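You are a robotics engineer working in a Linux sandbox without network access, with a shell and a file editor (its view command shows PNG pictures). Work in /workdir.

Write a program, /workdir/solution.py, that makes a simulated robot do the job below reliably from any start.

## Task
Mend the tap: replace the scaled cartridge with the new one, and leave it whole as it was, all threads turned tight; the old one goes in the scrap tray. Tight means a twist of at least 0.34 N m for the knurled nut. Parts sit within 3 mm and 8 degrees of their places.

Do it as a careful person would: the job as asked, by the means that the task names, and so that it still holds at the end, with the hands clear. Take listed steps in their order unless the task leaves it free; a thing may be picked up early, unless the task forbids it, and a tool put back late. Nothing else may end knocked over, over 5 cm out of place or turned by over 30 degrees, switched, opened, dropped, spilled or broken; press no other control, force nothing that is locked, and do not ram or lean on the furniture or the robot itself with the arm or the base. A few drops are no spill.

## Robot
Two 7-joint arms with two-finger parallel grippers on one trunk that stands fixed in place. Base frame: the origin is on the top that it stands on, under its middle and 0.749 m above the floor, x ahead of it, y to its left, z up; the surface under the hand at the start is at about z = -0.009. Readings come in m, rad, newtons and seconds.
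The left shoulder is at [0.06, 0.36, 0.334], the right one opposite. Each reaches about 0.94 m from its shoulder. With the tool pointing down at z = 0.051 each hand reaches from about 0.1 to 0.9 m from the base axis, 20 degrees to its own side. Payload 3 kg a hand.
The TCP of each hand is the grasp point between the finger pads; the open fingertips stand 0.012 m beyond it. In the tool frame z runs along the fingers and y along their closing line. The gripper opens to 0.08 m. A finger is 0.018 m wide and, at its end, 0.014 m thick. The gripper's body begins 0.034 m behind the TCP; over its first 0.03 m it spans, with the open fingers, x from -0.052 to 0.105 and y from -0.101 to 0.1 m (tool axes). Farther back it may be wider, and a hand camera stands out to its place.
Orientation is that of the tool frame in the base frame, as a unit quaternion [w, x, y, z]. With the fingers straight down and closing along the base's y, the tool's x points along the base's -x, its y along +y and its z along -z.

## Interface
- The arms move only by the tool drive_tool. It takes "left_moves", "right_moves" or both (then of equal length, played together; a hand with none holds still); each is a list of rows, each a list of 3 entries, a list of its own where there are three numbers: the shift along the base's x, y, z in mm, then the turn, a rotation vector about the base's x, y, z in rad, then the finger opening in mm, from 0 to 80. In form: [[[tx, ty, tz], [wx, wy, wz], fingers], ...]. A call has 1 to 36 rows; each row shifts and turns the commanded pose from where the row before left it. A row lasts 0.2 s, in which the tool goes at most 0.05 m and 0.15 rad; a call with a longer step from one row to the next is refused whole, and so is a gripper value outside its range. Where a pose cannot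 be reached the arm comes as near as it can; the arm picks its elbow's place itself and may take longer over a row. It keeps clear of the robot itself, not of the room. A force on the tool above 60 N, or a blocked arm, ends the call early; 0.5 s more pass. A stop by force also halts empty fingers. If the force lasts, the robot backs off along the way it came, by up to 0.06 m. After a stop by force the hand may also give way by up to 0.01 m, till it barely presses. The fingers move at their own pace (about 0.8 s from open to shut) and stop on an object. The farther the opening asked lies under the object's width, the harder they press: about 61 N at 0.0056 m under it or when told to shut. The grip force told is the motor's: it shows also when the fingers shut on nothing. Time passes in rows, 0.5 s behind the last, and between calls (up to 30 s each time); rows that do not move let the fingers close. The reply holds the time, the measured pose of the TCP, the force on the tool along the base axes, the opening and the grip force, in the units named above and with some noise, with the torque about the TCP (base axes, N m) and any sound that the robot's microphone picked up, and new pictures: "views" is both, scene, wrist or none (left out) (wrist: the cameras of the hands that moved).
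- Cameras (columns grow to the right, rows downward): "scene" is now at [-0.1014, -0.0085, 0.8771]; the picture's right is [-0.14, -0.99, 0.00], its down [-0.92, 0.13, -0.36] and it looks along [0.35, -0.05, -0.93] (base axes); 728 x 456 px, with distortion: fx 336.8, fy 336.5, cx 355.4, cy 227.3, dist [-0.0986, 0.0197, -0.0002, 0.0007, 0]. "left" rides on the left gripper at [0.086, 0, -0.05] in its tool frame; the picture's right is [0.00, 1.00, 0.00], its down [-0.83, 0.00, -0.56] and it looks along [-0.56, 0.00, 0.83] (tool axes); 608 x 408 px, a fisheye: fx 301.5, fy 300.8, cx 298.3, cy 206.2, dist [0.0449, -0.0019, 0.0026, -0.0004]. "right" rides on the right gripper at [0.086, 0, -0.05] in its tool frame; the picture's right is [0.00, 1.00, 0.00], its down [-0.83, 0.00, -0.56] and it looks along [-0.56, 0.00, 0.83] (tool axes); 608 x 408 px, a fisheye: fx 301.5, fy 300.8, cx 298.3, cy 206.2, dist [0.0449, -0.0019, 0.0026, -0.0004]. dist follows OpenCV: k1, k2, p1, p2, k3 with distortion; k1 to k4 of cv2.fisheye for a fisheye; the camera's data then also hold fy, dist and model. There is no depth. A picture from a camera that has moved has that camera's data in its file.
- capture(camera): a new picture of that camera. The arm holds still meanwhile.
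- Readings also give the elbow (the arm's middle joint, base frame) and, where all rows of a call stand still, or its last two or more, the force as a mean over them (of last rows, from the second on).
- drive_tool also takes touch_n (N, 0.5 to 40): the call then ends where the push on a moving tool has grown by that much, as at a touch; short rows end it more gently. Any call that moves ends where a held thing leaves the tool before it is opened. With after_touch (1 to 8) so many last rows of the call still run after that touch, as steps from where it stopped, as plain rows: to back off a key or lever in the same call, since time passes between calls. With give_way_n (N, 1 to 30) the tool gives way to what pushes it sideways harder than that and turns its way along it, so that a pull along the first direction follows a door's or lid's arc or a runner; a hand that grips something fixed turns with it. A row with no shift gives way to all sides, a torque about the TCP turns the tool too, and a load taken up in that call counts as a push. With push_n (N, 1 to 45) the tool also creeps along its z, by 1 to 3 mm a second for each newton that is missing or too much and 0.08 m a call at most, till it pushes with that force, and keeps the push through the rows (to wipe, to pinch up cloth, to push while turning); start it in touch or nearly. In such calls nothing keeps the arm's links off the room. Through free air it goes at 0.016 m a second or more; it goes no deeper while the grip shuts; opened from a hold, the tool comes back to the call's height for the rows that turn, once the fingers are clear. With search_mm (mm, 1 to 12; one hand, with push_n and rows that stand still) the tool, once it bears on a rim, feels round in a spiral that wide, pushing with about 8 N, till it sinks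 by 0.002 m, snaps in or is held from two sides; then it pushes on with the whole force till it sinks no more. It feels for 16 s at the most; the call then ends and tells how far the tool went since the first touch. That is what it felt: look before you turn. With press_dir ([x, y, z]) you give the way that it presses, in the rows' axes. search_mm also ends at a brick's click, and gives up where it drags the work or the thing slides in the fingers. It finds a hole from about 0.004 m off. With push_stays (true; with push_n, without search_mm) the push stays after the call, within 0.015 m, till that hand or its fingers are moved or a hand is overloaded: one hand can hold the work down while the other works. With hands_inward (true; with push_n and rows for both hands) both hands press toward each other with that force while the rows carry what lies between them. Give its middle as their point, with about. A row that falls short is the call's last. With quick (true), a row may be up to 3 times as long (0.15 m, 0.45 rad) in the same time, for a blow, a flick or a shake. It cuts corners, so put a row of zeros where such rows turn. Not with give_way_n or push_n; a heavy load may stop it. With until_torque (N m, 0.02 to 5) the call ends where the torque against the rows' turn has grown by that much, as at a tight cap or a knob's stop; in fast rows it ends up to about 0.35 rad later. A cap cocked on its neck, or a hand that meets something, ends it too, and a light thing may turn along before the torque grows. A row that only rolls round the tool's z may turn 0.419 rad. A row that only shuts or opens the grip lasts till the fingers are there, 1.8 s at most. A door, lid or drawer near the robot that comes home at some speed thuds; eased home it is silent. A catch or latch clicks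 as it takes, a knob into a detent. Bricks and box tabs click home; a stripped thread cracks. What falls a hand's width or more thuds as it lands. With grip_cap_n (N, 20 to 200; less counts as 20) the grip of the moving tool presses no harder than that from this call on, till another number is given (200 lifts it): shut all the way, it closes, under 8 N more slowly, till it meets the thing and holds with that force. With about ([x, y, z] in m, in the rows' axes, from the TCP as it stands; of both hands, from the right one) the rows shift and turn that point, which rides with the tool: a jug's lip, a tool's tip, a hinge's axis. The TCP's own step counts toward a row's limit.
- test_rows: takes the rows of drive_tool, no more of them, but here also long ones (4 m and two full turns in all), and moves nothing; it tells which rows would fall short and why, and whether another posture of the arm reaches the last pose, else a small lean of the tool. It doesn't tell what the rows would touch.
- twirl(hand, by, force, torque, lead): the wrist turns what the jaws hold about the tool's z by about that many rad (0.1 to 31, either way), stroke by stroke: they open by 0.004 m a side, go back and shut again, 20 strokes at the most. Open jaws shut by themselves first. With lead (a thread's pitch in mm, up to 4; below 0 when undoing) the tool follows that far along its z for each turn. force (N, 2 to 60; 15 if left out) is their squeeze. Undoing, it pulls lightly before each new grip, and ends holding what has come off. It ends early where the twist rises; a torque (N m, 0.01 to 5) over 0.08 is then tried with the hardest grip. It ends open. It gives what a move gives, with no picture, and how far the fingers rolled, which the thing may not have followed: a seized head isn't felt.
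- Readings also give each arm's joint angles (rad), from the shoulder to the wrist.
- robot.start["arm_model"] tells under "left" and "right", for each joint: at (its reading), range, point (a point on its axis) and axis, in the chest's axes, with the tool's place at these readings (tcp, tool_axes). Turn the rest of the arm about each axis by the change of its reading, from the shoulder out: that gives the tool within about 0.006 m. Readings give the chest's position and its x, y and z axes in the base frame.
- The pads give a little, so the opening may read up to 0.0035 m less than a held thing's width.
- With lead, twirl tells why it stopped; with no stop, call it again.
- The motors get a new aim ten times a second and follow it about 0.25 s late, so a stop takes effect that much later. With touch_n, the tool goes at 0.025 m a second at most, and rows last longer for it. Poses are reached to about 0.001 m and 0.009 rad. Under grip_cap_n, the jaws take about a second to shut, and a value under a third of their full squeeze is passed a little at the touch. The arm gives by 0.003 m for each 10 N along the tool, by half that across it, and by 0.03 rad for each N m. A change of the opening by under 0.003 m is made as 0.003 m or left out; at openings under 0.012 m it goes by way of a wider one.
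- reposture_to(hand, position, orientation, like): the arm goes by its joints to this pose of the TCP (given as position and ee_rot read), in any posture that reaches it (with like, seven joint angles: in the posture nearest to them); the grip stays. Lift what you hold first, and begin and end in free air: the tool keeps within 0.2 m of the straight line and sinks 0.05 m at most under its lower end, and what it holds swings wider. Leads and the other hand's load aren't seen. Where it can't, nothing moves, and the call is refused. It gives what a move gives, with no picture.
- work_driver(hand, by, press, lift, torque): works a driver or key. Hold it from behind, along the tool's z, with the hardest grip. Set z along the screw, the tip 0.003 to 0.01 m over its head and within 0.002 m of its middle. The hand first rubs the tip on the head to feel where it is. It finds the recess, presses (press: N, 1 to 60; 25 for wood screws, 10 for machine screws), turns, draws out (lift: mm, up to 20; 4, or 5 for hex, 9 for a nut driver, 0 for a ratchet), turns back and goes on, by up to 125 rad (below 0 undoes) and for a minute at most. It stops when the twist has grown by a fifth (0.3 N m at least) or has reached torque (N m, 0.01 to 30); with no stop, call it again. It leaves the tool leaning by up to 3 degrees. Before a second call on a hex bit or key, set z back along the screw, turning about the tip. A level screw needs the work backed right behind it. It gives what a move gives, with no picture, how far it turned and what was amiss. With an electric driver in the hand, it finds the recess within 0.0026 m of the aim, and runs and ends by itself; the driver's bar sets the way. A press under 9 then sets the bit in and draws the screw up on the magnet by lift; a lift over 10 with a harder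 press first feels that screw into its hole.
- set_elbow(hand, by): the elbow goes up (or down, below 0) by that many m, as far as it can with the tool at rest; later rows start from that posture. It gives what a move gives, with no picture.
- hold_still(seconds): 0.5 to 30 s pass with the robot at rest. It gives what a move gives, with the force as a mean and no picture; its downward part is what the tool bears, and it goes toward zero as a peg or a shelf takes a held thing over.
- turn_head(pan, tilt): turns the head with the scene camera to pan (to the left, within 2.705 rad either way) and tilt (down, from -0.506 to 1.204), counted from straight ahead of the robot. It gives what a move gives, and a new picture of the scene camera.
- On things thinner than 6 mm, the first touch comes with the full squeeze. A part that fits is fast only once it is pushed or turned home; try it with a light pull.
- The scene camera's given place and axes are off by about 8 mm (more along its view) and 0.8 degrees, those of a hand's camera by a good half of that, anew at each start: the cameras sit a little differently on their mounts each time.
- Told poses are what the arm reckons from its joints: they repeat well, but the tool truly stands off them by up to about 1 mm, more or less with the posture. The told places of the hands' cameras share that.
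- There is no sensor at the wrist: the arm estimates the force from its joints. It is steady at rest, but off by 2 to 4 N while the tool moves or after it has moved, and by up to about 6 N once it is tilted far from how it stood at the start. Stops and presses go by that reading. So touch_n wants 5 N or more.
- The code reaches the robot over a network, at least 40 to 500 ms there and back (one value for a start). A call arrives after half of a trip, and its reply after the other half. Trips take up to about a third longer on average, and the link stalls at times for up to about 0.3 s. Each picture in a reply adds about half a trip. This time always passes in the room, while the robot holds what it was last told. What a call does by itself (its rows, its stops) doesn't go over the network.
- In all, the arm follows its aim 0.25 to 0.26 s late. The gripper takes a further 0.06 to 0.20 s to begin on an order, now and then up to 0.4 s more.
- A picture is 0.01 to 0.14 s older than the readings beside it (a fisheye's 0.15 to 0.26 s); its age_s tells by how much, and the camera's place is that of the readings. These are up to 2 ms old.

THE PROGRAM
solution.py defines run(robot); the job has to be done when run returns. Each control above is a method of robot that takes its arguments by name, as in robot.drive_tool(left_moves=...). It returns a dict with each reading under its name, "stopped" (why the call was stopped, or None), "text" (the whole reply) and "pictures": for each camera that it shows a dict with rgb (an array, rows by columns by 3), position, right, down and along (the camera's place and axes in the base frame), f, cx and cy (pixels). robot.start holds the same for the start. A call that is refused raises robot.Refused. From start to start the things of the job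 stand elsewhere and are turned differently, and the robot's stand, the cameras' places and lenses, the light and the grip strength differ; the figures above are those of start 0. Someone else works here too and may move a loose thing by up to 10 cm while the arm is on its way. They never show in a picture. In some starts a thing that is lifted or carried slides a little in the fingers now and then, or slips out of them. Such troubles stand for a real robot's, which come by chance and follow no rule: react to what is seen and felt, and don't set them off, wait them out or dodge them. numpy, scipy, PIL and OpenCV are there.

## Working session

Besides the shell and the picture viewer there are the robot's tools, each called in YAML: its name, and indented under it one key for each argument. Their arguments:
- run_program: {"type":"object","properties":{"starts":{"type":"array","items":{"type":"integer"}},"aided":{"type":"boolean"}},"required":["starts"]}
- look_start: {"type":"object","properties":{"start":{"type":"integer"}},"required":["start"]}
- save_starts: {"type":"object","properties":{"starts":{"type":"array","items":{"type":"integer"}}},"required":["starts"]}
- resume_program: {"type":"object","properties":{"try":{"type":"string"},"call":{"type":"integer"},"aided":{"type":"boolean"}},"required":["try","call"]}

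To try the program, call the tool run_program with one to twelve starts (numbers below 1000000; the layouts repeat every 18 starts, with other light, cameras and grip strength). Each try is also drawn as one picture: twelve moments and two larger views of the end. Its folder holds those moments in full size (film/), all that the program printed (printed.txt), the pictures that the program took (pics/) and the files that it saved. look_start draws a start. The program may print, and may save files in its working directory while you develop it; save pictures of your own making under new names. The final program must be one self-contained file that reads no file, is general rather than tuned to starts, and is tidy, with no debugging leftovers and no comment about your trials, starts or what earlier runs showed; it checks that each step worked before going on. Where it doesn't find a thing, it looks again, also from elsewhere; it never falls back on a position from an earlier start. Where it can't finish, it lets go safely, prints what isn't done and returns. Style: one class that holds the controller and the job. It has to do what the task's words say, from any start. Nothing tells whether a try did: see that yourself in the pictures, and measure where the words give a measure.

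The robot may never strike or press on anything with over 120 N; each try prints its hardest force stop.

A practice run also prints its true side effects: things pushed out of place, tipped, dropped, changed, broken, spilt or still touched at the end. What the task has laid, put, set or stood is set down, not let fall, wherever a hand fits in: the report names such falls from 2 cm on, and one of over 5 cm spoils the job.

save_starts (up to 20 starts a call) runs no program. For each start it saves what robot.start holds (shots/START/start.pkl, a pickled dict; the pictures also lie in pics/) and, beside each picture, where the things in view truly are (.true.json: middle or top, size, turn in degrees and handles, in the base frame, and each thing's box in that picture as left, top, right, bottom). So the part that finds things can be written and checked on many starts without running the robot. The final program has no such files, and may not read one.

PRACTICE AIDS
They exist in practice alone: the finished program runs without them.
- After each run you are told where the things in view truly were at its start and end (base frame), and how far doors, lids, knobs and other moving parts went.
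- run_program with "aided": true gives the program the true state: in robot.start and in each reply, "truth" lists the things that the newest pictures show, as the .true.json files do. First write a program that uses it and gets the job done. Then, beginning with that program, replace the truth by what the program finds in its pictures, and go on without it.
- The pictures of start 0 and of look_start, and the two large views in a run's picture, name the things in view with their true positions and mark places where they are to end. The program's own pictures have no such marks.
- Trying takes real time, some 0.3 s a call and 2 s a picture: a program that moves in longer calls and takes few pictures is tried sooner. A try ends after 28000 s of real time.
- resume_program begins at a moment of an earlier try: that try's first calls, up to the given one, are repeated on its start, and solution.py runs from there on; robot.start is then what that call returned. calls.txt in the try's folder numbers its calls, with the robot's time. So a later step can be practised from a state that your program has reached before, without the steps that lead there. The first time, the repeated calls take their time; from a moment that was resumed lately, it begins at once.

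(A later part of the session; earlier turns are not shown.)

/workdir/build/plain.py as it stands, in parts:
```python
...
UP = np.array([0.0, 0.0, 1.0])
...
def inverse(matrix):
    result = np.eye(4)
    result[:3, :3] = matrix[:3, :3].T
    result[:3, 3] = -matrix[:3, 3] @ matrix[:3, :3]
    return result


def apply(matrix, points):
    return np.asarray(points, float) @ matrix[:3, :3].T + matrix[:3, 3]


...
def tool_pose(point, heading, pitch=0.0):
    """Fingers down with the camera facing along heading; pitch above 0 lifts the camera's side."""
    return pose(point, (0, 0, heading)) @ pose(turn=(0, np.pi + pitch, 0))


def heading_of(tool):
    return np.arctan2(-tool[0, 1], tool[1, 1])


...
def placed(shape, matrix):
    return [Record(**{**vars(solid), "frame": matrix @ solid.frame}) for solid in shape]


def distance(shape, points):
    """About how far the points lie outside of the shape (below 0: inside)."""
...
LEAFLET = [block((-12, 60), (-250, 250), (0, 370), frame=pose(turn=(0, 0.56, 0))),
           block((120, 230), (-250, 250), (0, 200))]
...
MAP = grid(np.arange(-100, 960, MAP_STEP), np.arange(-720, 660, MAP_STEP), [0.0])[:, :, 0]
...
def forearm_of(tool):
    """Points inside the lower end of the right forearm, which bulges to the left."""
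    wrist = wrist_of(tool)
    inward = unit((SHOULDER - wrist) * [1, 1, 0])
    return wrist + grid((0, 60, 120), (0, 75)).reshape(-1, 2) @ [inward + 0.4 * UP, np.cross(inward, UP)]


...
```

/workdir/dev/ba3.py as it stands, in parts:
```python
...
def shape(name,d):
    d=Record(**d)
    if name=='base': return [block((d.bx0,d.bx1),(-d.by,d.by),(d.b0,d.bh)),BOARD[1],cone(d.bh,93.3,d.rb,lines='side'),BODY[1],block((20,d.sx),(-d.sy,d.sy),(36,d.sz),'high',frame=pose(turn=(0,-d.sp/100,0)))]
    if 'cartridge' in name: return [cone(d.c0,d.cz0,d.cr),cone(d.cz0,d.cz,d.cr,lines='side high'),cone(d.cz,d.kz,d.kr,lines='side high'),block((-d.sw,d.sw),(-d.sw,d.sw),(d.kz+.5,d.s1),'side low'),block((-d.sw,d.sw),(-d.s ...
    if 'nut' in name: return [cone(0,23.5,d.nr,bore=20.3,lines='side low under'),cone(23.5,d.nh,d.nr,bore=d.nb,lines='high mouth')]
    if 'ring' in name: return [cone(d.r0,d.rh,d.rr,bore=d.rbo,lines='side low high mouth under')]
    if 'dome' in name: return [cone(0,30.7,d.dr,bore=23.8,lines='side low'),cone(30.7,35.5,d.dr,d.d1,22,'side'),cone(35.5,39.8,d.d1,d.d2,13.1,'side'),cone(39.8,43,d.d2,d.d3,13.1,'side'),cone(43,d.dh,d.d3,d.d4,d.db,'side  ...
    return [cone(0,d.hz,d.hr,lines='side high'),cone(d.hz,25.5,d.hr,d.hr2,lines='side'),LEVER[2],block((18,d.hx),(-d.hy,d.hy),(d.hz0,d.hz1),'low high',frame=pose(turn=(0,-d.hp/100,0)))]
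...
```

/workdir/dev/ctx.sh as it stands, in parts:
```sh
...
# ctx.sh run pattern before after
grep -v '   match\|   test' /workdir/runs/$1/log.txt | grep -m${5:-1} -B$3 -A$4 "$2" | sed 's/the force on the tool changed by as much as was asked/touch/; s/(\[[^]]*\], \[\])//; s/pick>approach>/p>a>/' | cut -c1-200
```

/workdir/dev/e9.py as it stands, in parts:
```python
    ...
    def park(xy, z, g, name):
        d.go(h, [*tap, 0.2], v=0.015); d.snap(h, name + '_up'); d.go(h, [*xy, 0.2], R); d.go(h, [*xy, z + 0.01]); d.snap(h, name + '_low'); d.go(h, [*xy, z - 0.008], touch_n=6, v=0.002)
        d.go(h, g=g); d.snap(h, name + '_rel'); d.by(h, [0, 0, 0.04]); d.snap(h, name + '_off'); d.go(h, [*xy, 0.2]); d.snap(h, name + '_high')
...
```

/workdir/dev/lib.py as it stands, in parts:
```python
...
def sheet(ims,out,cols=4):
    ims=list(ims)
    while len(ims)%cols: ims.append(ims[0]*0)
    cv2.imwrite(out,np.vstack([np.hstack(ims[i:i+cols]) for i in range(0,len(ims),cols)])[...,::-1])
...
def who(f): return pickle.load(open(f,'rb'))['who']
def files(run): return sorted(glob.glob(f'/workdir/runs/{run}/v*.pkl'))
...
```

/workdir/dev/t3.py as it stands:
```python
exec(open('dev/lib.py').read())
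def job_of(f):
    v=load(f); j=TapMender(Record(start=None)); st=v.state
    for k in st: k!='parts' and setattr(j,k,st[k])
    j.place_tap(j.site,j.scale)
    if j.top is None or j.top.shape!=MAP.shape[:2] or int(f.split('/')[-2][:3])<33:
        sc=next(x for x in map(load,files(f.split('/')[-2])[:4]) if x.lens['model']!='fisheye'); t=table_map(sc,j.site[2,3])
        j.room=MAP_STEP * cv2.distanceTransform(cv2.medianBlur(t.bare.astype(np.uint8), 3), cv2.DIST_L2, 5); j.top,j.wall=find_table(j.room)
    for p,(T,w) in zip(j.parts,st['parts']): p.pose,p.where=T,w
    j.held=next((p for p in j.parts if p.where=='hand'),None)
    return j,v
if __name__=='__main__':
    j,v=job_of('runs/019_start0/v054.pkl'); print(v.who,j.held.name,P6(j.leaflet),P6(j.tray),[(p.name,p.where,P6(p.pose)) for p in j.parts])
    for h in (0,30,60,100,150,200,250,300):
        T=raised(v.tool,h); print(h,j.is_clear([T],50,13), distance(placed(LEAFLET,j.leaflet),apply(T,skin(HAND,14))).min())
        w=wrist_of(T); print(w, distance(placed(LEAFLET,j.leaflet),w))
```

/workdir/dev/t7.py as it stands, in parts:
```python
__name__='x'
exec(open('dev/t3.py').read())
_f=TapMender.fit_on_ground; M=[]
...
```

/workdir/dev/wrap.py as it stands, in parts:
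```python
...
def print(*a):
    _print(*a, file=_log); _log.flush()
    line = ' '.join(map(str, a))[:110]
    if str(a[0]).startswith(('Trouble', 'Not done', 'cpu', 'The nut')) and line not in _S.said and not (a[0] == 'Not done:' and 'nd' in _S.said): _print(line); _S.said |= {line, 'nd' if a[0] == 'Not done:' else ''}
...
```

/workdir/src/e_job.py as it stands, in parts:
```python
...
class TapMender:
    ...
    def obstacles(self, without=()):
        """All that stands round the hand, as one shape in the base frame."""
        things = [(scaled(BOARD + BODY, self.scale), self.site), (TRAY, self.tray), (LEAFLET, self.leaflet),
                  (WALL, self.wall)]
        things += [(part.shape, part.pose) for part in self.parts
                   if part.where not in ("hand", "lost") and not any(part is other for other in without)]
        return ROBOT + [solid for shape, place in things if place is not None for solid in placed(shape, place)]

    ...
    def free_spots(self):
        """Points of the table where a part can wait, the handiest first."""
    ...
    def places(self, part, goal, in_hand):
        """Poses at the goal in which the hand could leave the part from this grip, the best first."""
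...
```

```bash
cd /workdir && cat > dev/park.py <<'EOF'
__name__='x'
exec(open('dev/t3.py').read())
RUNS={}
for r in sorted(glob.glob('runs/025_start0')+glob.glob('runs/033*')+glob.glob('runs/035*')): RUNS[int(r.split('start')[1])%18]=r[5:]
def first_job(run):
    f=next(f for f in files(run) if 'approach' in who(f)); return job_of(f)[0]
def plan(j):
    im=np.zeros(MAP.shape[:2]+(3,),np.uint8); im[j.top>0]=(60,60,90); im[j.room>3]=(90,90,130)
    for h,c in ((200,(120,120,60)),(10,(230,230,230))): im[distance(j.obstacles(),MAP+(j.site[2,3]+h)*UP)<0]=c
    return im
if sys.argv[1:]==['go']:
  ims=[]
  for k in sorted(RUNS):
    j=first_job(RUNS[k]); out=[]
    for p in j.parts[:4]:
        grip=tool_pose(apply(p.pose,p.height*UP),heading_of(p.pose)+np.pi); j.held,j.in_hand,p.where=p,inverse(grip)@p.pose,'hand'
        t=time.time(); pl=next(j.places(p,'table',j.in_hand),None)
        if pl is None: out.append(None); continue
        tool=pl@inverse(j.in_hand); j.held=None
        out.append((pl[:2,3].round().astype(int).tolist(),round(distance(j.obstacles(),pl[:3,3]+5*UP)[()]),round(distance(placed(LEAFLET,j.leaflet),forearm_of(tool)).min()),round(time.time()-t,1))); p.pose,p.where=pl,'table'
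    print(k,out,len(list(j.free_spots())))
    im=cv2.resize(plan(j)[:235][::-1,::-1],None,fx=1.15,fy=1.15); cv2.putText(im,str(k),(2,14),0,0.5,(255,255,0)); ims.append(im)
  sheet(ims,'/tmp/park.png',4)
EOF
python3 dev/park.py go; grep "travel" runs/035_start21/log.txt | grep -v test | sed 's/F\[[^]]*\]//' | cut -c1-190 | head -24
```

```text
0 [([428, -208], 81, 117, 0.1), ([524, -240], 80, 72, 0.2), ([444, -368], 79, 178, 0.1), ([476, -304], 54, 130, 0.2)] 13
1 [([316, 224], 84, 288, 0.1), ([412, -32], 86, 255, 0.1), ([332, -96], 76, 316, 0.1), ([412, 64], 70, 239, 0.1)] 39
2 [([348, -96], 65, 252, 0.1), ([380, -176], 57, 263, 0.1), ([428, -304], 80, 233, 0.1), ([540, -304], 80, 149, 0.1)] 14
3 [([332, 256], 77, 191, 0.1), ([396, -192], 78, 154, 0.2), ([492, -240], 81, 83, 0.3), ([428, -320], 85, 168, 0.2)] 23
4 [([332, 272], 65, 235, 0.1), ([396, 16], 101, 303, 0.1), ([412, 128], 66, 235, 0.1), ([316, -32], 67, 376, 0.1)] 38
5 [([348, 256], 80, 179, 0.1), ([380, -48], 58, 251, 0.1), ([396, -144], 70, 253, 0.1), ([412, -240], 80, 274, 0.1)] 18
6 [([300, 192], 78, 235, 0.1), ([332, 272], 65, 209, 0.1), ([428, -352], 77, 206, 0.1), ([524, -352], 79, 131, 0.1)] 12
7 [([316, 208], 64, 221, 0.1), ([348, -96], 88, 262, 0.1), ([428, -336], 78, 219, 0.1), ([380, -176], 59, 248, 0.1)] 18
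8 [([300, 144], 81, 282, 0.1), ([412, 128], 77, 212, 0.1), ([364, 224], 80, 255, 0.2), ([492, 176], 66, 162, 0.1)] 22
9 [([396, -192], 80, 177, 0.4), ([492, -192], 73, 103, 0.4), ([444, -288], 81, 164, 0.3), ([540, -288], 79, 117, 0.3)] 14
10 [([380, 240], 95, 169, 0.1), ([396, -96], 112, 298, 0.1), ([412, -208], 86, 314, 0.2), ([428, -16], 53, 238, 0.1)] 23
11 [([300, -64], 86, 245, 0.1), ([444, -144], 81, 181, 0.2), ([412, -240], 75, 227, 0.2), ([556, -144], 82, 85, 0.2)] 20
12 [([300, 176], 78, 211, 0.1), ([396, 208], 79, 148, 0.1), ([332, 272], 64, 202, 0.1), ([412, -256], 74, 257, 0.2)] 20
13 [([268, 160], 85, 263, 0.1), ([364, 128], 60, 201, 0.1), ([332, 240], 81, 226, 0.1), ([428, -288], 85, 148, 0.1)] 30
14 [([316, 224], 84, 322, 0.1), ([428, 32], 72, 223, 0.1), ([380, -80], 69, 228, 0.1), ([396, 224], 57, 273, 0.1)] 23
15 [([316, 208], 77, 216, 0.1), ([396, 240], 53, 170, 0.1), ([428, -400], 82, 105, 0.1), ([412, -496], 80, 128, 0.2)] 16
16 [([316, 112], 78, 314, 0.1), ([396, 48], 80, 258, 0.1), ([396, -96], 76, 221, 0.1), ([380, -176], 64, 231, 0.1)] 38
17 [([252, 112], 81, 277, 0.1), ([172, 96], 60, 345, 0.1), ([348, 80], 60, 208, 0.1), ([316, 192], 81, 230, 0.1)] 38
  17.6 survey>measure_whole_tap>views_of_tap>travel [271.1, 121.7, 260.8] h13.7 l0.3  Tz0.03 w79.9 ([0.77, 0.021, 0.389, 2.241, -0.016, 0.878, 0.93], [])
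  30.3 survey>measure_whole_tap>views_of_tap>travel [270.7, 114.8, 220.5] h59.8 l0.2  Tz0.01 w79.9 ([0.745, 0.075, 0.41, 2.295, -0.042, 0.782, 0.14], [])
  34.6 survey>measure_whole_tap>views_of_tap>travel [267.6, 113.8, 221.8] h128.6 l0.1  Tz-0.13 w79.9 ([0.688, 0.065, 0.469, 2.307, -0.042, 0.775, -1.058], [])
  38.9 survey>measure_whole_tap>views_of_tap>travel [269.1, 115.1, 222.4] h-168.1 l0.3  Tz0.01 w79.9 ([0.637, 0.072, 0.52, 2.299, -0.058, 0.782, -2.15], [])
  47.5 pick>approach>go_above>travel [269.3, 114.8, 219.9] h75.4 l0.2  Tz-0.06 w67.0 ([0.709, 0.075, 0.449, 2.299, -0.047, 0.777, -0.126], [])
  63.1 set_down>carry_over>travel [331.1, 256.9, 77.3] h119.7 l0.7  Tz-0.07 w43.5 ([0.834, 0.761, 0.367, 1.688, -0.382, 0.764, -0.702], [])
  65.5 set_down>travel [331.4, 255.7, 66.8] h119.6 l0.7  Tz-0.02 w43.5 ([0.836, 0.778, 0.36, 1.686, -0.389, 0.749, -0.698], [])
  81.1 pick>approach>go_above>travel [268.0, 114.5, 190.1] h95.2 l0.2  Tz-0.07 w76.5 ([0.689, 0.136, 0.468, 2.318, -0.096, 0.707, -0.435], [])
 101.0 set_down>carry_over>travel [397.0, -191.1, 93.0] h60.1 l0.8  Tz0.07 w52.7 ([0.325, 0.059, 0.133, 2.787, -0.037, 0.309, -0.557], [])
 103.4 set_down>travel [395.7, -191.0, 84.5] h60.2 l0.8  Tz0.02 w52.7 ([0.326, 0.089, 0.129, 2.786, -0.054, 0.281, -0.543], [])
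 120.3 measure_open_tap>views_of_tap>travel [268.7, 115.6, 195.6] h20.0 l0.2  Tz-0.05 w79.9 ([0.489, 0.145, 0.668, 2.311, -0.133, 0.723, 0.902], [])
 126.8 measure_open_tap>views_of_tap>travel [269.0, 115.6, 195.6] h-163.2 l0.2  Tz-0.03 w79.9 ([0.11, 0.229, 1.047, 2.306, -0.291, 0.742, -2.073], [])
 132.2 straighten_arm>travel [268.3, 114.1, 379.8] h111.2 l0.5  Tz0.01 w79.9 ([0.012, -0.267, 1.058, 2.082, 0.258, 1.203, -0.981], [])
 138.2 pick>approach>go_above>travel [268.8, 114.3, 198.9] h95.4 l0.4  Tz-0.02 w56.8 ([0.995, 0.106, 0.161, 2.313, -0.024, 0.731, -0.49], [])
 158.6 set_down>carry_over>travel [492.9, -241.1, 71.4] h100.1 l1.3  Tz-0.02 w33.7 ([0.663, 0.29, -0.346, 2.539, 0.33, 0.36, -1.726], [])
 160.9 set_down>travel [493.2, -240.7, 61.4] h100.1 l1.1  Tz-0.04 w33.7 ([0.656, 0.321, -0.332, 2.531, 0.342, 0.34, -1.73], [])
 181.5 pick>approach>go_above>travel [267.6, 114.4, 189.0] h95.3 l0.2  Tz0.01 w71.7 ([0.942, 0.126, 0.215, 2.321, -0.044, 0.702, -0.475], [])
 273.9 set_down>carry_over>travel [429.6, -320.7, 85.3] h37.3 l0.2  Tz0.01 w47.9 ([-0.314, 0.084, 0.389, 2.808, -0.113, 0.255, -0.468], [])
 276.2 set_down>travel [426.8, -318.9, 75.6] h36.8 l0.3  Tz-0.03 w47.9 ([-0.288, 0.119, 0.351, 2.808, -0.208, 0.227, -0.38], [])
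 294.0 pick>approach>go_above>travel [268.1, 114.9, 211.3] h75.1 l19.8  Tz-0.01 w34.0 ([0.124, 0.009, 1.042, 2.543, 0.175, 0.255, -0.305], [])
 315.2 set_down>carry_over>travel [168.9, -159.3, 131.4] h-160.1 l19.6  Tz0.07 w9.9 ([0.367, -0.492, 0.744, 3.033, 0.691, 0.915, -3.035], [])
 318.5 set_down>travel [170.0, -159.1, 121.7] h-159.6 l19.6  Tz0.06 w9.9 ([0.354, -0.436, 0.759, 3.032, 0.689, 0.86, -3.042], [])
 339.4 pick>approach>go_above>travel [173.1, 91.8, 126.2] h28.6 l0.3  Tz-0.08 w34.0 ([-0.464, -0.578, 1.866, 2.447, 0.895, 0.733, 0.204], [])
 342.3 pick>approach>go_above>travel [171.1, 88.4, 124.4] h15.1 l0.2  Tz-0.09 w34.0 ([-0.457, -0.565, 1.869, 2.461, 0.895, 0.717, 0.443], [])
```

View /tmp/park.png

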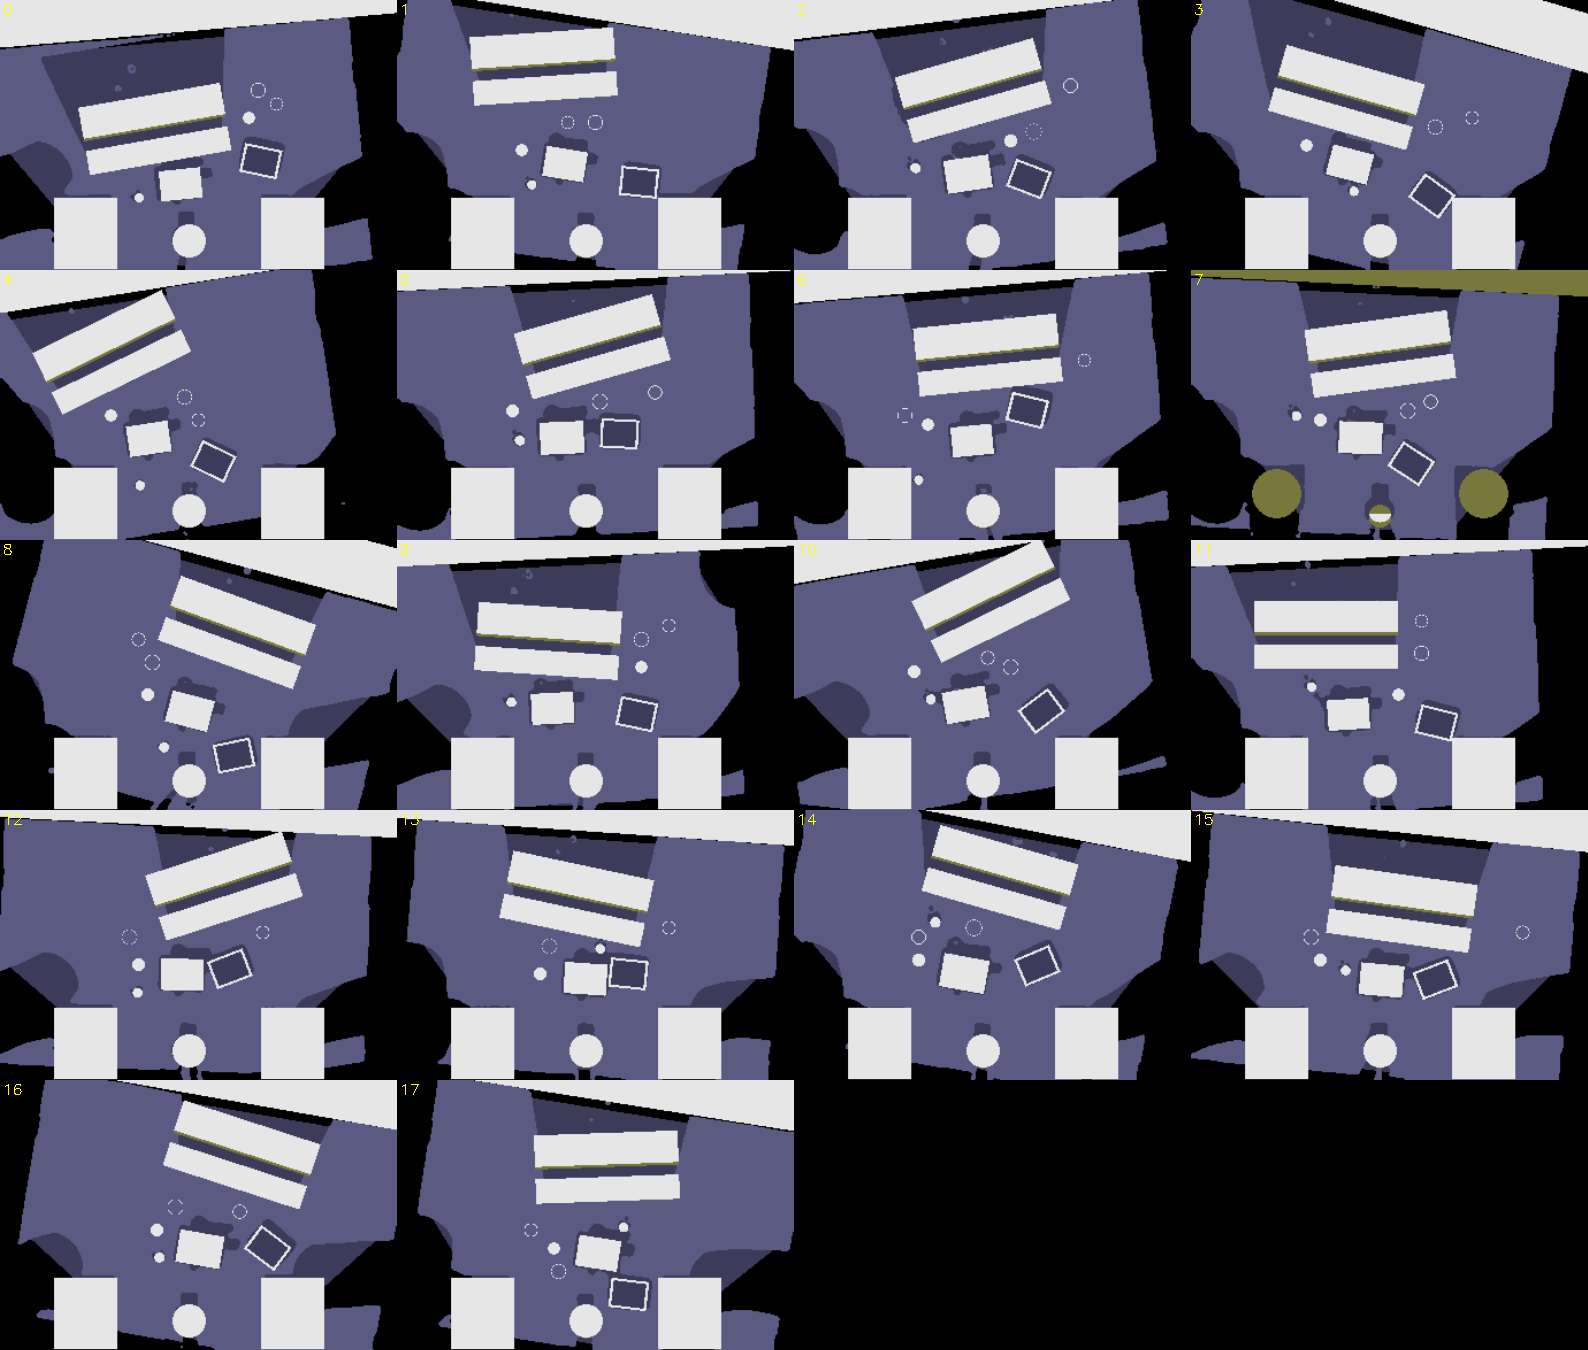

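```bash
cd /workdir && for r in runs/035*; do if grep -q "60 N\|force on the tool above\|over 60\|force stop" $r/log.txt; then echo $r; fi; done; grep -h "stopped in row" runs/035*/log.txt | sed 's/.*stopped in row [0-9]* *: //' | cut -c1-70 | sort | uniq -c | sort -rn | head
```

```text
runs/035_start19
runs/035_start21
runs/035_start32
runs/035_start35
    137 the force on the tool changed by as much as was asked']
     37 it sank and bears again, or is held from two sides']
     11 the torque grew by the amount asked']
     10 the force on the tool passed its limit at 60 N (the readings are from 
      5 the arm was blocked']
      5 the arm was blocked
      2 the held thing left the tool'])
      2 the held thing left the tool']
      2 the arm was blocked (arm near the robot's body)"]
      2 the arm was blocked (arm near the robot's body)
```

```bash
cd /workdir && for s in 19 21 32 35; do echo == $s; grep -v '   match\|   test\|   fit\|Trouble\*' runs/035_start$s/log.txt | grep -B3 -A1 "passed its limit" | sed 's/the force on the tool changed by as much as was asked/touch/' | cut -c1-210; done; echo == 22; grep -v '   match\|   test\|   fit\|Trouble\*' runs/035_start22/log.txt | grep -B3 -A1 "blocked" | cut -c1-210;  echo == 26; grep -v '   match\|   fit\|Trouble\*' runs/035_start26/log.txt | grep -B8 -A1 "turned too far" | cut -c1-250
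```

```text
== 19
 727.9 insert>move [268.6, 82.9, 177.6] h79.3 l0.3 F[0.7, 1.4, -1.8] Tz0.00 w42.6 
 731.3 insert>lower>move [268.9, 83.5, 160.0] h78.8 l0.4 F[0.9, -0.2, 0.9] Tz-0.01 w42.6 ['stopped in row 12 : touch']
 732.8 insert>lower>move [268.9, 83.5, 160.0] h78.8 l0.4 F[0.8, 0.0, 0.7] Tz-0.04 w42.6 ['stopped in row 3 : touch']
 738.5 insert [269.3, 83.6, 145.2] h79.9 l0.6 F[0.4, -0.8, 1.0] Tz0.07 w42.6 ['the right tool went since the first touch: [0.0001, 0.0, -0.0146]', 'stopped in row 3 : the force on the tool passed its limit at 6
 739.8 insert>leave>let_go>set_fingers [269.3, 83.6, 145.3] h79.9 l0.6 F[0.1, 0.7, 0.0] Tz-0.10 w66.5 
== 21
   GRIP old cartridge moved [ 0. -0.  0.] turned [0. 0. 0.]
 318.5 set_down>travel [170.0, -159.1, 121.7] h-159.6 l19.6 F[-2.6, 2.3, -0.1] Tz0.06 w9.9 ([0.354, -0.436, 0.759, 3.032, 0.689, 0.86, -3.042], [])
 321.8 set_down>lower>move [169.9, -158.9, 84.6] h-159.6 l19.6 F[-2.7, 2.7, 0.2] Tz0.08 w9.9 
 324.9 set_down>lower>move [171.0, -158.0, 69.4] h-160.0 l19.8 F[-3.0, 1.9, 0.2] Tz0.01 w9.9 ['stopped in row 13 : the force on the tool passed its limit at 60 N (the readings are from after the stop)']
 326.0 set_down>leave>let_go>set_fingers [171.0, -158.0, 69.4] h-159.9 l19.8 F[-2.7, 1.7, -0.4] Tz0.01 w34.0 
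--
 639.2 insert>press_dome>set_fingers [268.3, 114.1, 190.3] h94.8 l0.4 F[-1.0, 2.5, -1.9] Tz-0.06 w24.1 
 644.2 insert>press_dome>lower>move [267.6, 114.0, 152.7] h94.8 l0.4 F[-0.7, 3.0, -0.1] Tz0.13 w24.1 ['stopped in row 21 : touch']
 646.5 insert>press_dome [268.3, 114.9, 152.2] h94.6 l0.2 F[-3.9, -3.8, 24.8] Tz0.12 w24.1 
 648.3 insert>press_dome [268.4, 114.6, 151.2] h94.6 l0.2 F[-1.5, 2.6, 0.3] Tz0.08 w24.1 ['heard: snap', 'stopped in row 6 : the force on the tool passed its limit at 60 N (the readings are from after the stop)
 649.9 insert>press_dome>rise>move [268.2, 113.9, 201.2] h94.6 l0.0 F[-1.8, 1.6, -2.2] Tz-0.07 w24.1 
== 32
   GRIP old cartridge moved [ 0. -0.  0.] turned [-0. -0.  0.]
 295.2 set_down>travel [296.3, -188.5, 122.8] h59.8 l1.1 F[-0.7, 0.7, -1.2] Tz0.17 w10.7 ([0.124, -0.319, 0.663, 3.033, 0.485, 0.428, -0.733], [])
 298.3 set_down>lower>move [296.4, -188.2, 87.1] h59.8 l1.0 F[-1.5, 0.9, -0.5] Tz0.14 w10.7 
 301.3 set_down>lower>move [296.2, -188.0, 72.2] h59.8 l1.0 F[-0.4, 0.4, -1.3] Tz0.13 w10.7 ['stopped in row 12 : the force on the tool passed its limit at 60 N (the readings are from after the stop)']
 302.8 set_down>leave>let_go>set_fingers [296.2, -188.0, 72.2] h59.8 l1.1 F[-0.7, -0.1, -0.5] Tz0.02 w34.8 
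== 35
 597.9 insert>press_dome>set_fingers [236.2, -33.1, 189.9] h81.1 l0.7 F[-0.5, -1.6, -2.3] Tz-0.16 w25.7 
 602.6 insert>press_dome>lower>move [236.8, -30.8, 153.8] h81.1 l0.0 F[-1.8, -4.2, -0.3] Tz0.02 w25.7 ['stopped in row 20 : touch']
 604.9 insert>press_dome [237.0, -30.0, 153.0] h81.1 l0.2 F[-2.7, -8.3, 24.0] Tz0.07 w25.7 
 605.9 insert>press_dome [236.9, -29.6, 152.3] h81.1 l0.2 F[-0.3, -3.5, -0.2] Tz0.10 w25.7 ['heard: snap', 'stopped in row 2 : the force on the tool passed its limit at 60 N (the readings are from after the sto
 607.5 insert>press_dome>rise>move [237.1, -30.6, 202.2] h81.0 l0.2 F[0.0, -0.9, -1.2] Tz-0.15 w25.7 
== 22
   GRIP old cartridge moved [ 0. -0.  0.] turned [-0. -0.  0.]
 327.7 set_down>travel [172.5, -84.1, 112.8] h99.2 l0.3 F[0.2, -0.5, 0.8] Tz0.31 w9.8 ([0.445, -0.295, 0.946, 3.005, 0.663, 0.393, -0.99], [])
 331.3 set_down>lower>move [172.3, -82.2, 76.1] h99.7 l0.5 F[0.4, -0.2, 0.7] Tz0.35 w9.8 
 333.7 set_down>lower>move [172.3, -82.6, 67.2] h99.7 l0.5 F[0.0, -0.8, 0.7] Tz0.10 w9.8 ["stopped in row 8 : the arm was blocked (arm near the robot's body)"]
 334.8 set_down>lower>move [172.3, -82.6, 67.2] h99.7 l0.5 F[0.0, -0.7, 0.7] Tz0.10 w9.8 ["stopped in row 2 : the arm was blocked (arm near the robot's body)"]
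 336.3 set_down>leave>let_go>set_fingers [172.3, -82.6, 67.2] h99.7 l0.5 F[0.0, -0.7, 0.9] Tz0.10 w33.8 
== 26
   test set_down>travel>can_follow ["right hand would fall short: row 2, 4, 5 (row 2: the arm would meet the robot's body; short by 0.004 m and 0.0 rad; another posture of the arm reaches"]
   test set_down>travel>can_follow ["right hand would fall short: row 6, 8, 9 (row 6: the arm would meet the robot's body; short by 0.004 m and 0.0 rad; another posture of the arm reaches"]
   test set_down>travel>can_follow ["right hand would fall short: row 9, 11, 12 (row 9: the arm would meet the robot's body; short by 0.004 m and 0.0 rad; another posture of the arm reach"]
   test set_down>travel>can_follow ["right hand would fall short: row 12, 14, 15 (row 12: the arm would meet the robot's body; short by 0.004 m and 0.0 rad; another posture of the arm rea"]
   test set_down>travel>can_follow ["right hand would fall short: row 32, 33, 34, 35 (row 32: the arm would meet the robot's body; short by 0.004 m and 0.0 rad; another posture of the arm"]
   test set_down>travel>can_follow ["right hand would fall short: row 34, 35 (row 34: the arm would meet the robot's body; short by 0.028 m and 0.0 rad; another posture of the arm reaches"]
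   test set_down>travel>can_follow ["right hand would fall short: row 17, 19, 20 (row 17: the arm would meet the robot's body; short by 0.005 m and 0.0 rad; another posture of the arm rea"]
   test set_down>travel>can_follow ["right hand would fall short: row 34, 35 (row 34: the arm would meet the robot's body; short by 0.027 m and 0.0 rad; another posture of the arm reaches"]
Trouble: the old cartridge has turned too far in the fingers
   test set_down>carry_over>travel>can_follow ["right hand would fall short: row 6, 7 (row 6: the arm would meet the robot's body; short by 0.03 m and 0.0 rad; another posture of the arm reaches the"]
--
   test set_down>travel>can_follow ["right hand would fall short: row 4, 5 (row 4: the arm would meet the robot's body; short by 0.021 m and 0.0 rad; another posture of the arm reaches th"]
   test set_down>travel>can_follow ["right hand would fall short: row 8, 9 (row 8: the arm would meet the robot's body; short by 0.021 m and 0.0 rad; another posture of the arm reaches th"]
   test set_down>travel>can_follow ["right hand would fall short: row 11, 12 (row 11: the arm would meet the robot's body; short by 0.021 m and 0.0 rad; another posture of the arm reaches"]
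   test set_down>travel>can_follow ["right hand would fall short: row 14, 15 (row 14: the arm would meet the robot's body; short by 0.022 m and 0.0 rad; another posture of the arm reaches"]
   test set_down>travel>can_follow ["right hand would fall short: row 24, 25 (row 24: the arm would meet the robot's body; short by 0.022 m and 0.0 rad; another posture of the arm reaches"]
   test set_down>travel>can_follow ["right hand would fall short: row 28, 29 (row 28: the arm would meet the robot's body; short by 0.019 m and 0.0 rad; another posture of the arm reaches"]
   test set_down>travel>can_follow ["right hand would fall short: row 19, 20 (row 19: the arm would meet the robot's body; short by 0.022 m and 0.0 rad; another posture of the arm reaches"]
   test set_down>travel>can_follow ["right hand would fall short: row 33, 34, 35 (row 33: the arm would meet the robot's body; short by 0.019 m and 0.0 rad; another posture of the arm rea"]
Trouble: the old cartridge has turned too far in the fingers
   test set_down>carry_over>travel>can_follow ["right hand would fall short: row 6, 7 (row 6: the arm would meet the robot's body; short by 0.019 m and 0.0 rad; another posture of the arm reaches th"]
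```

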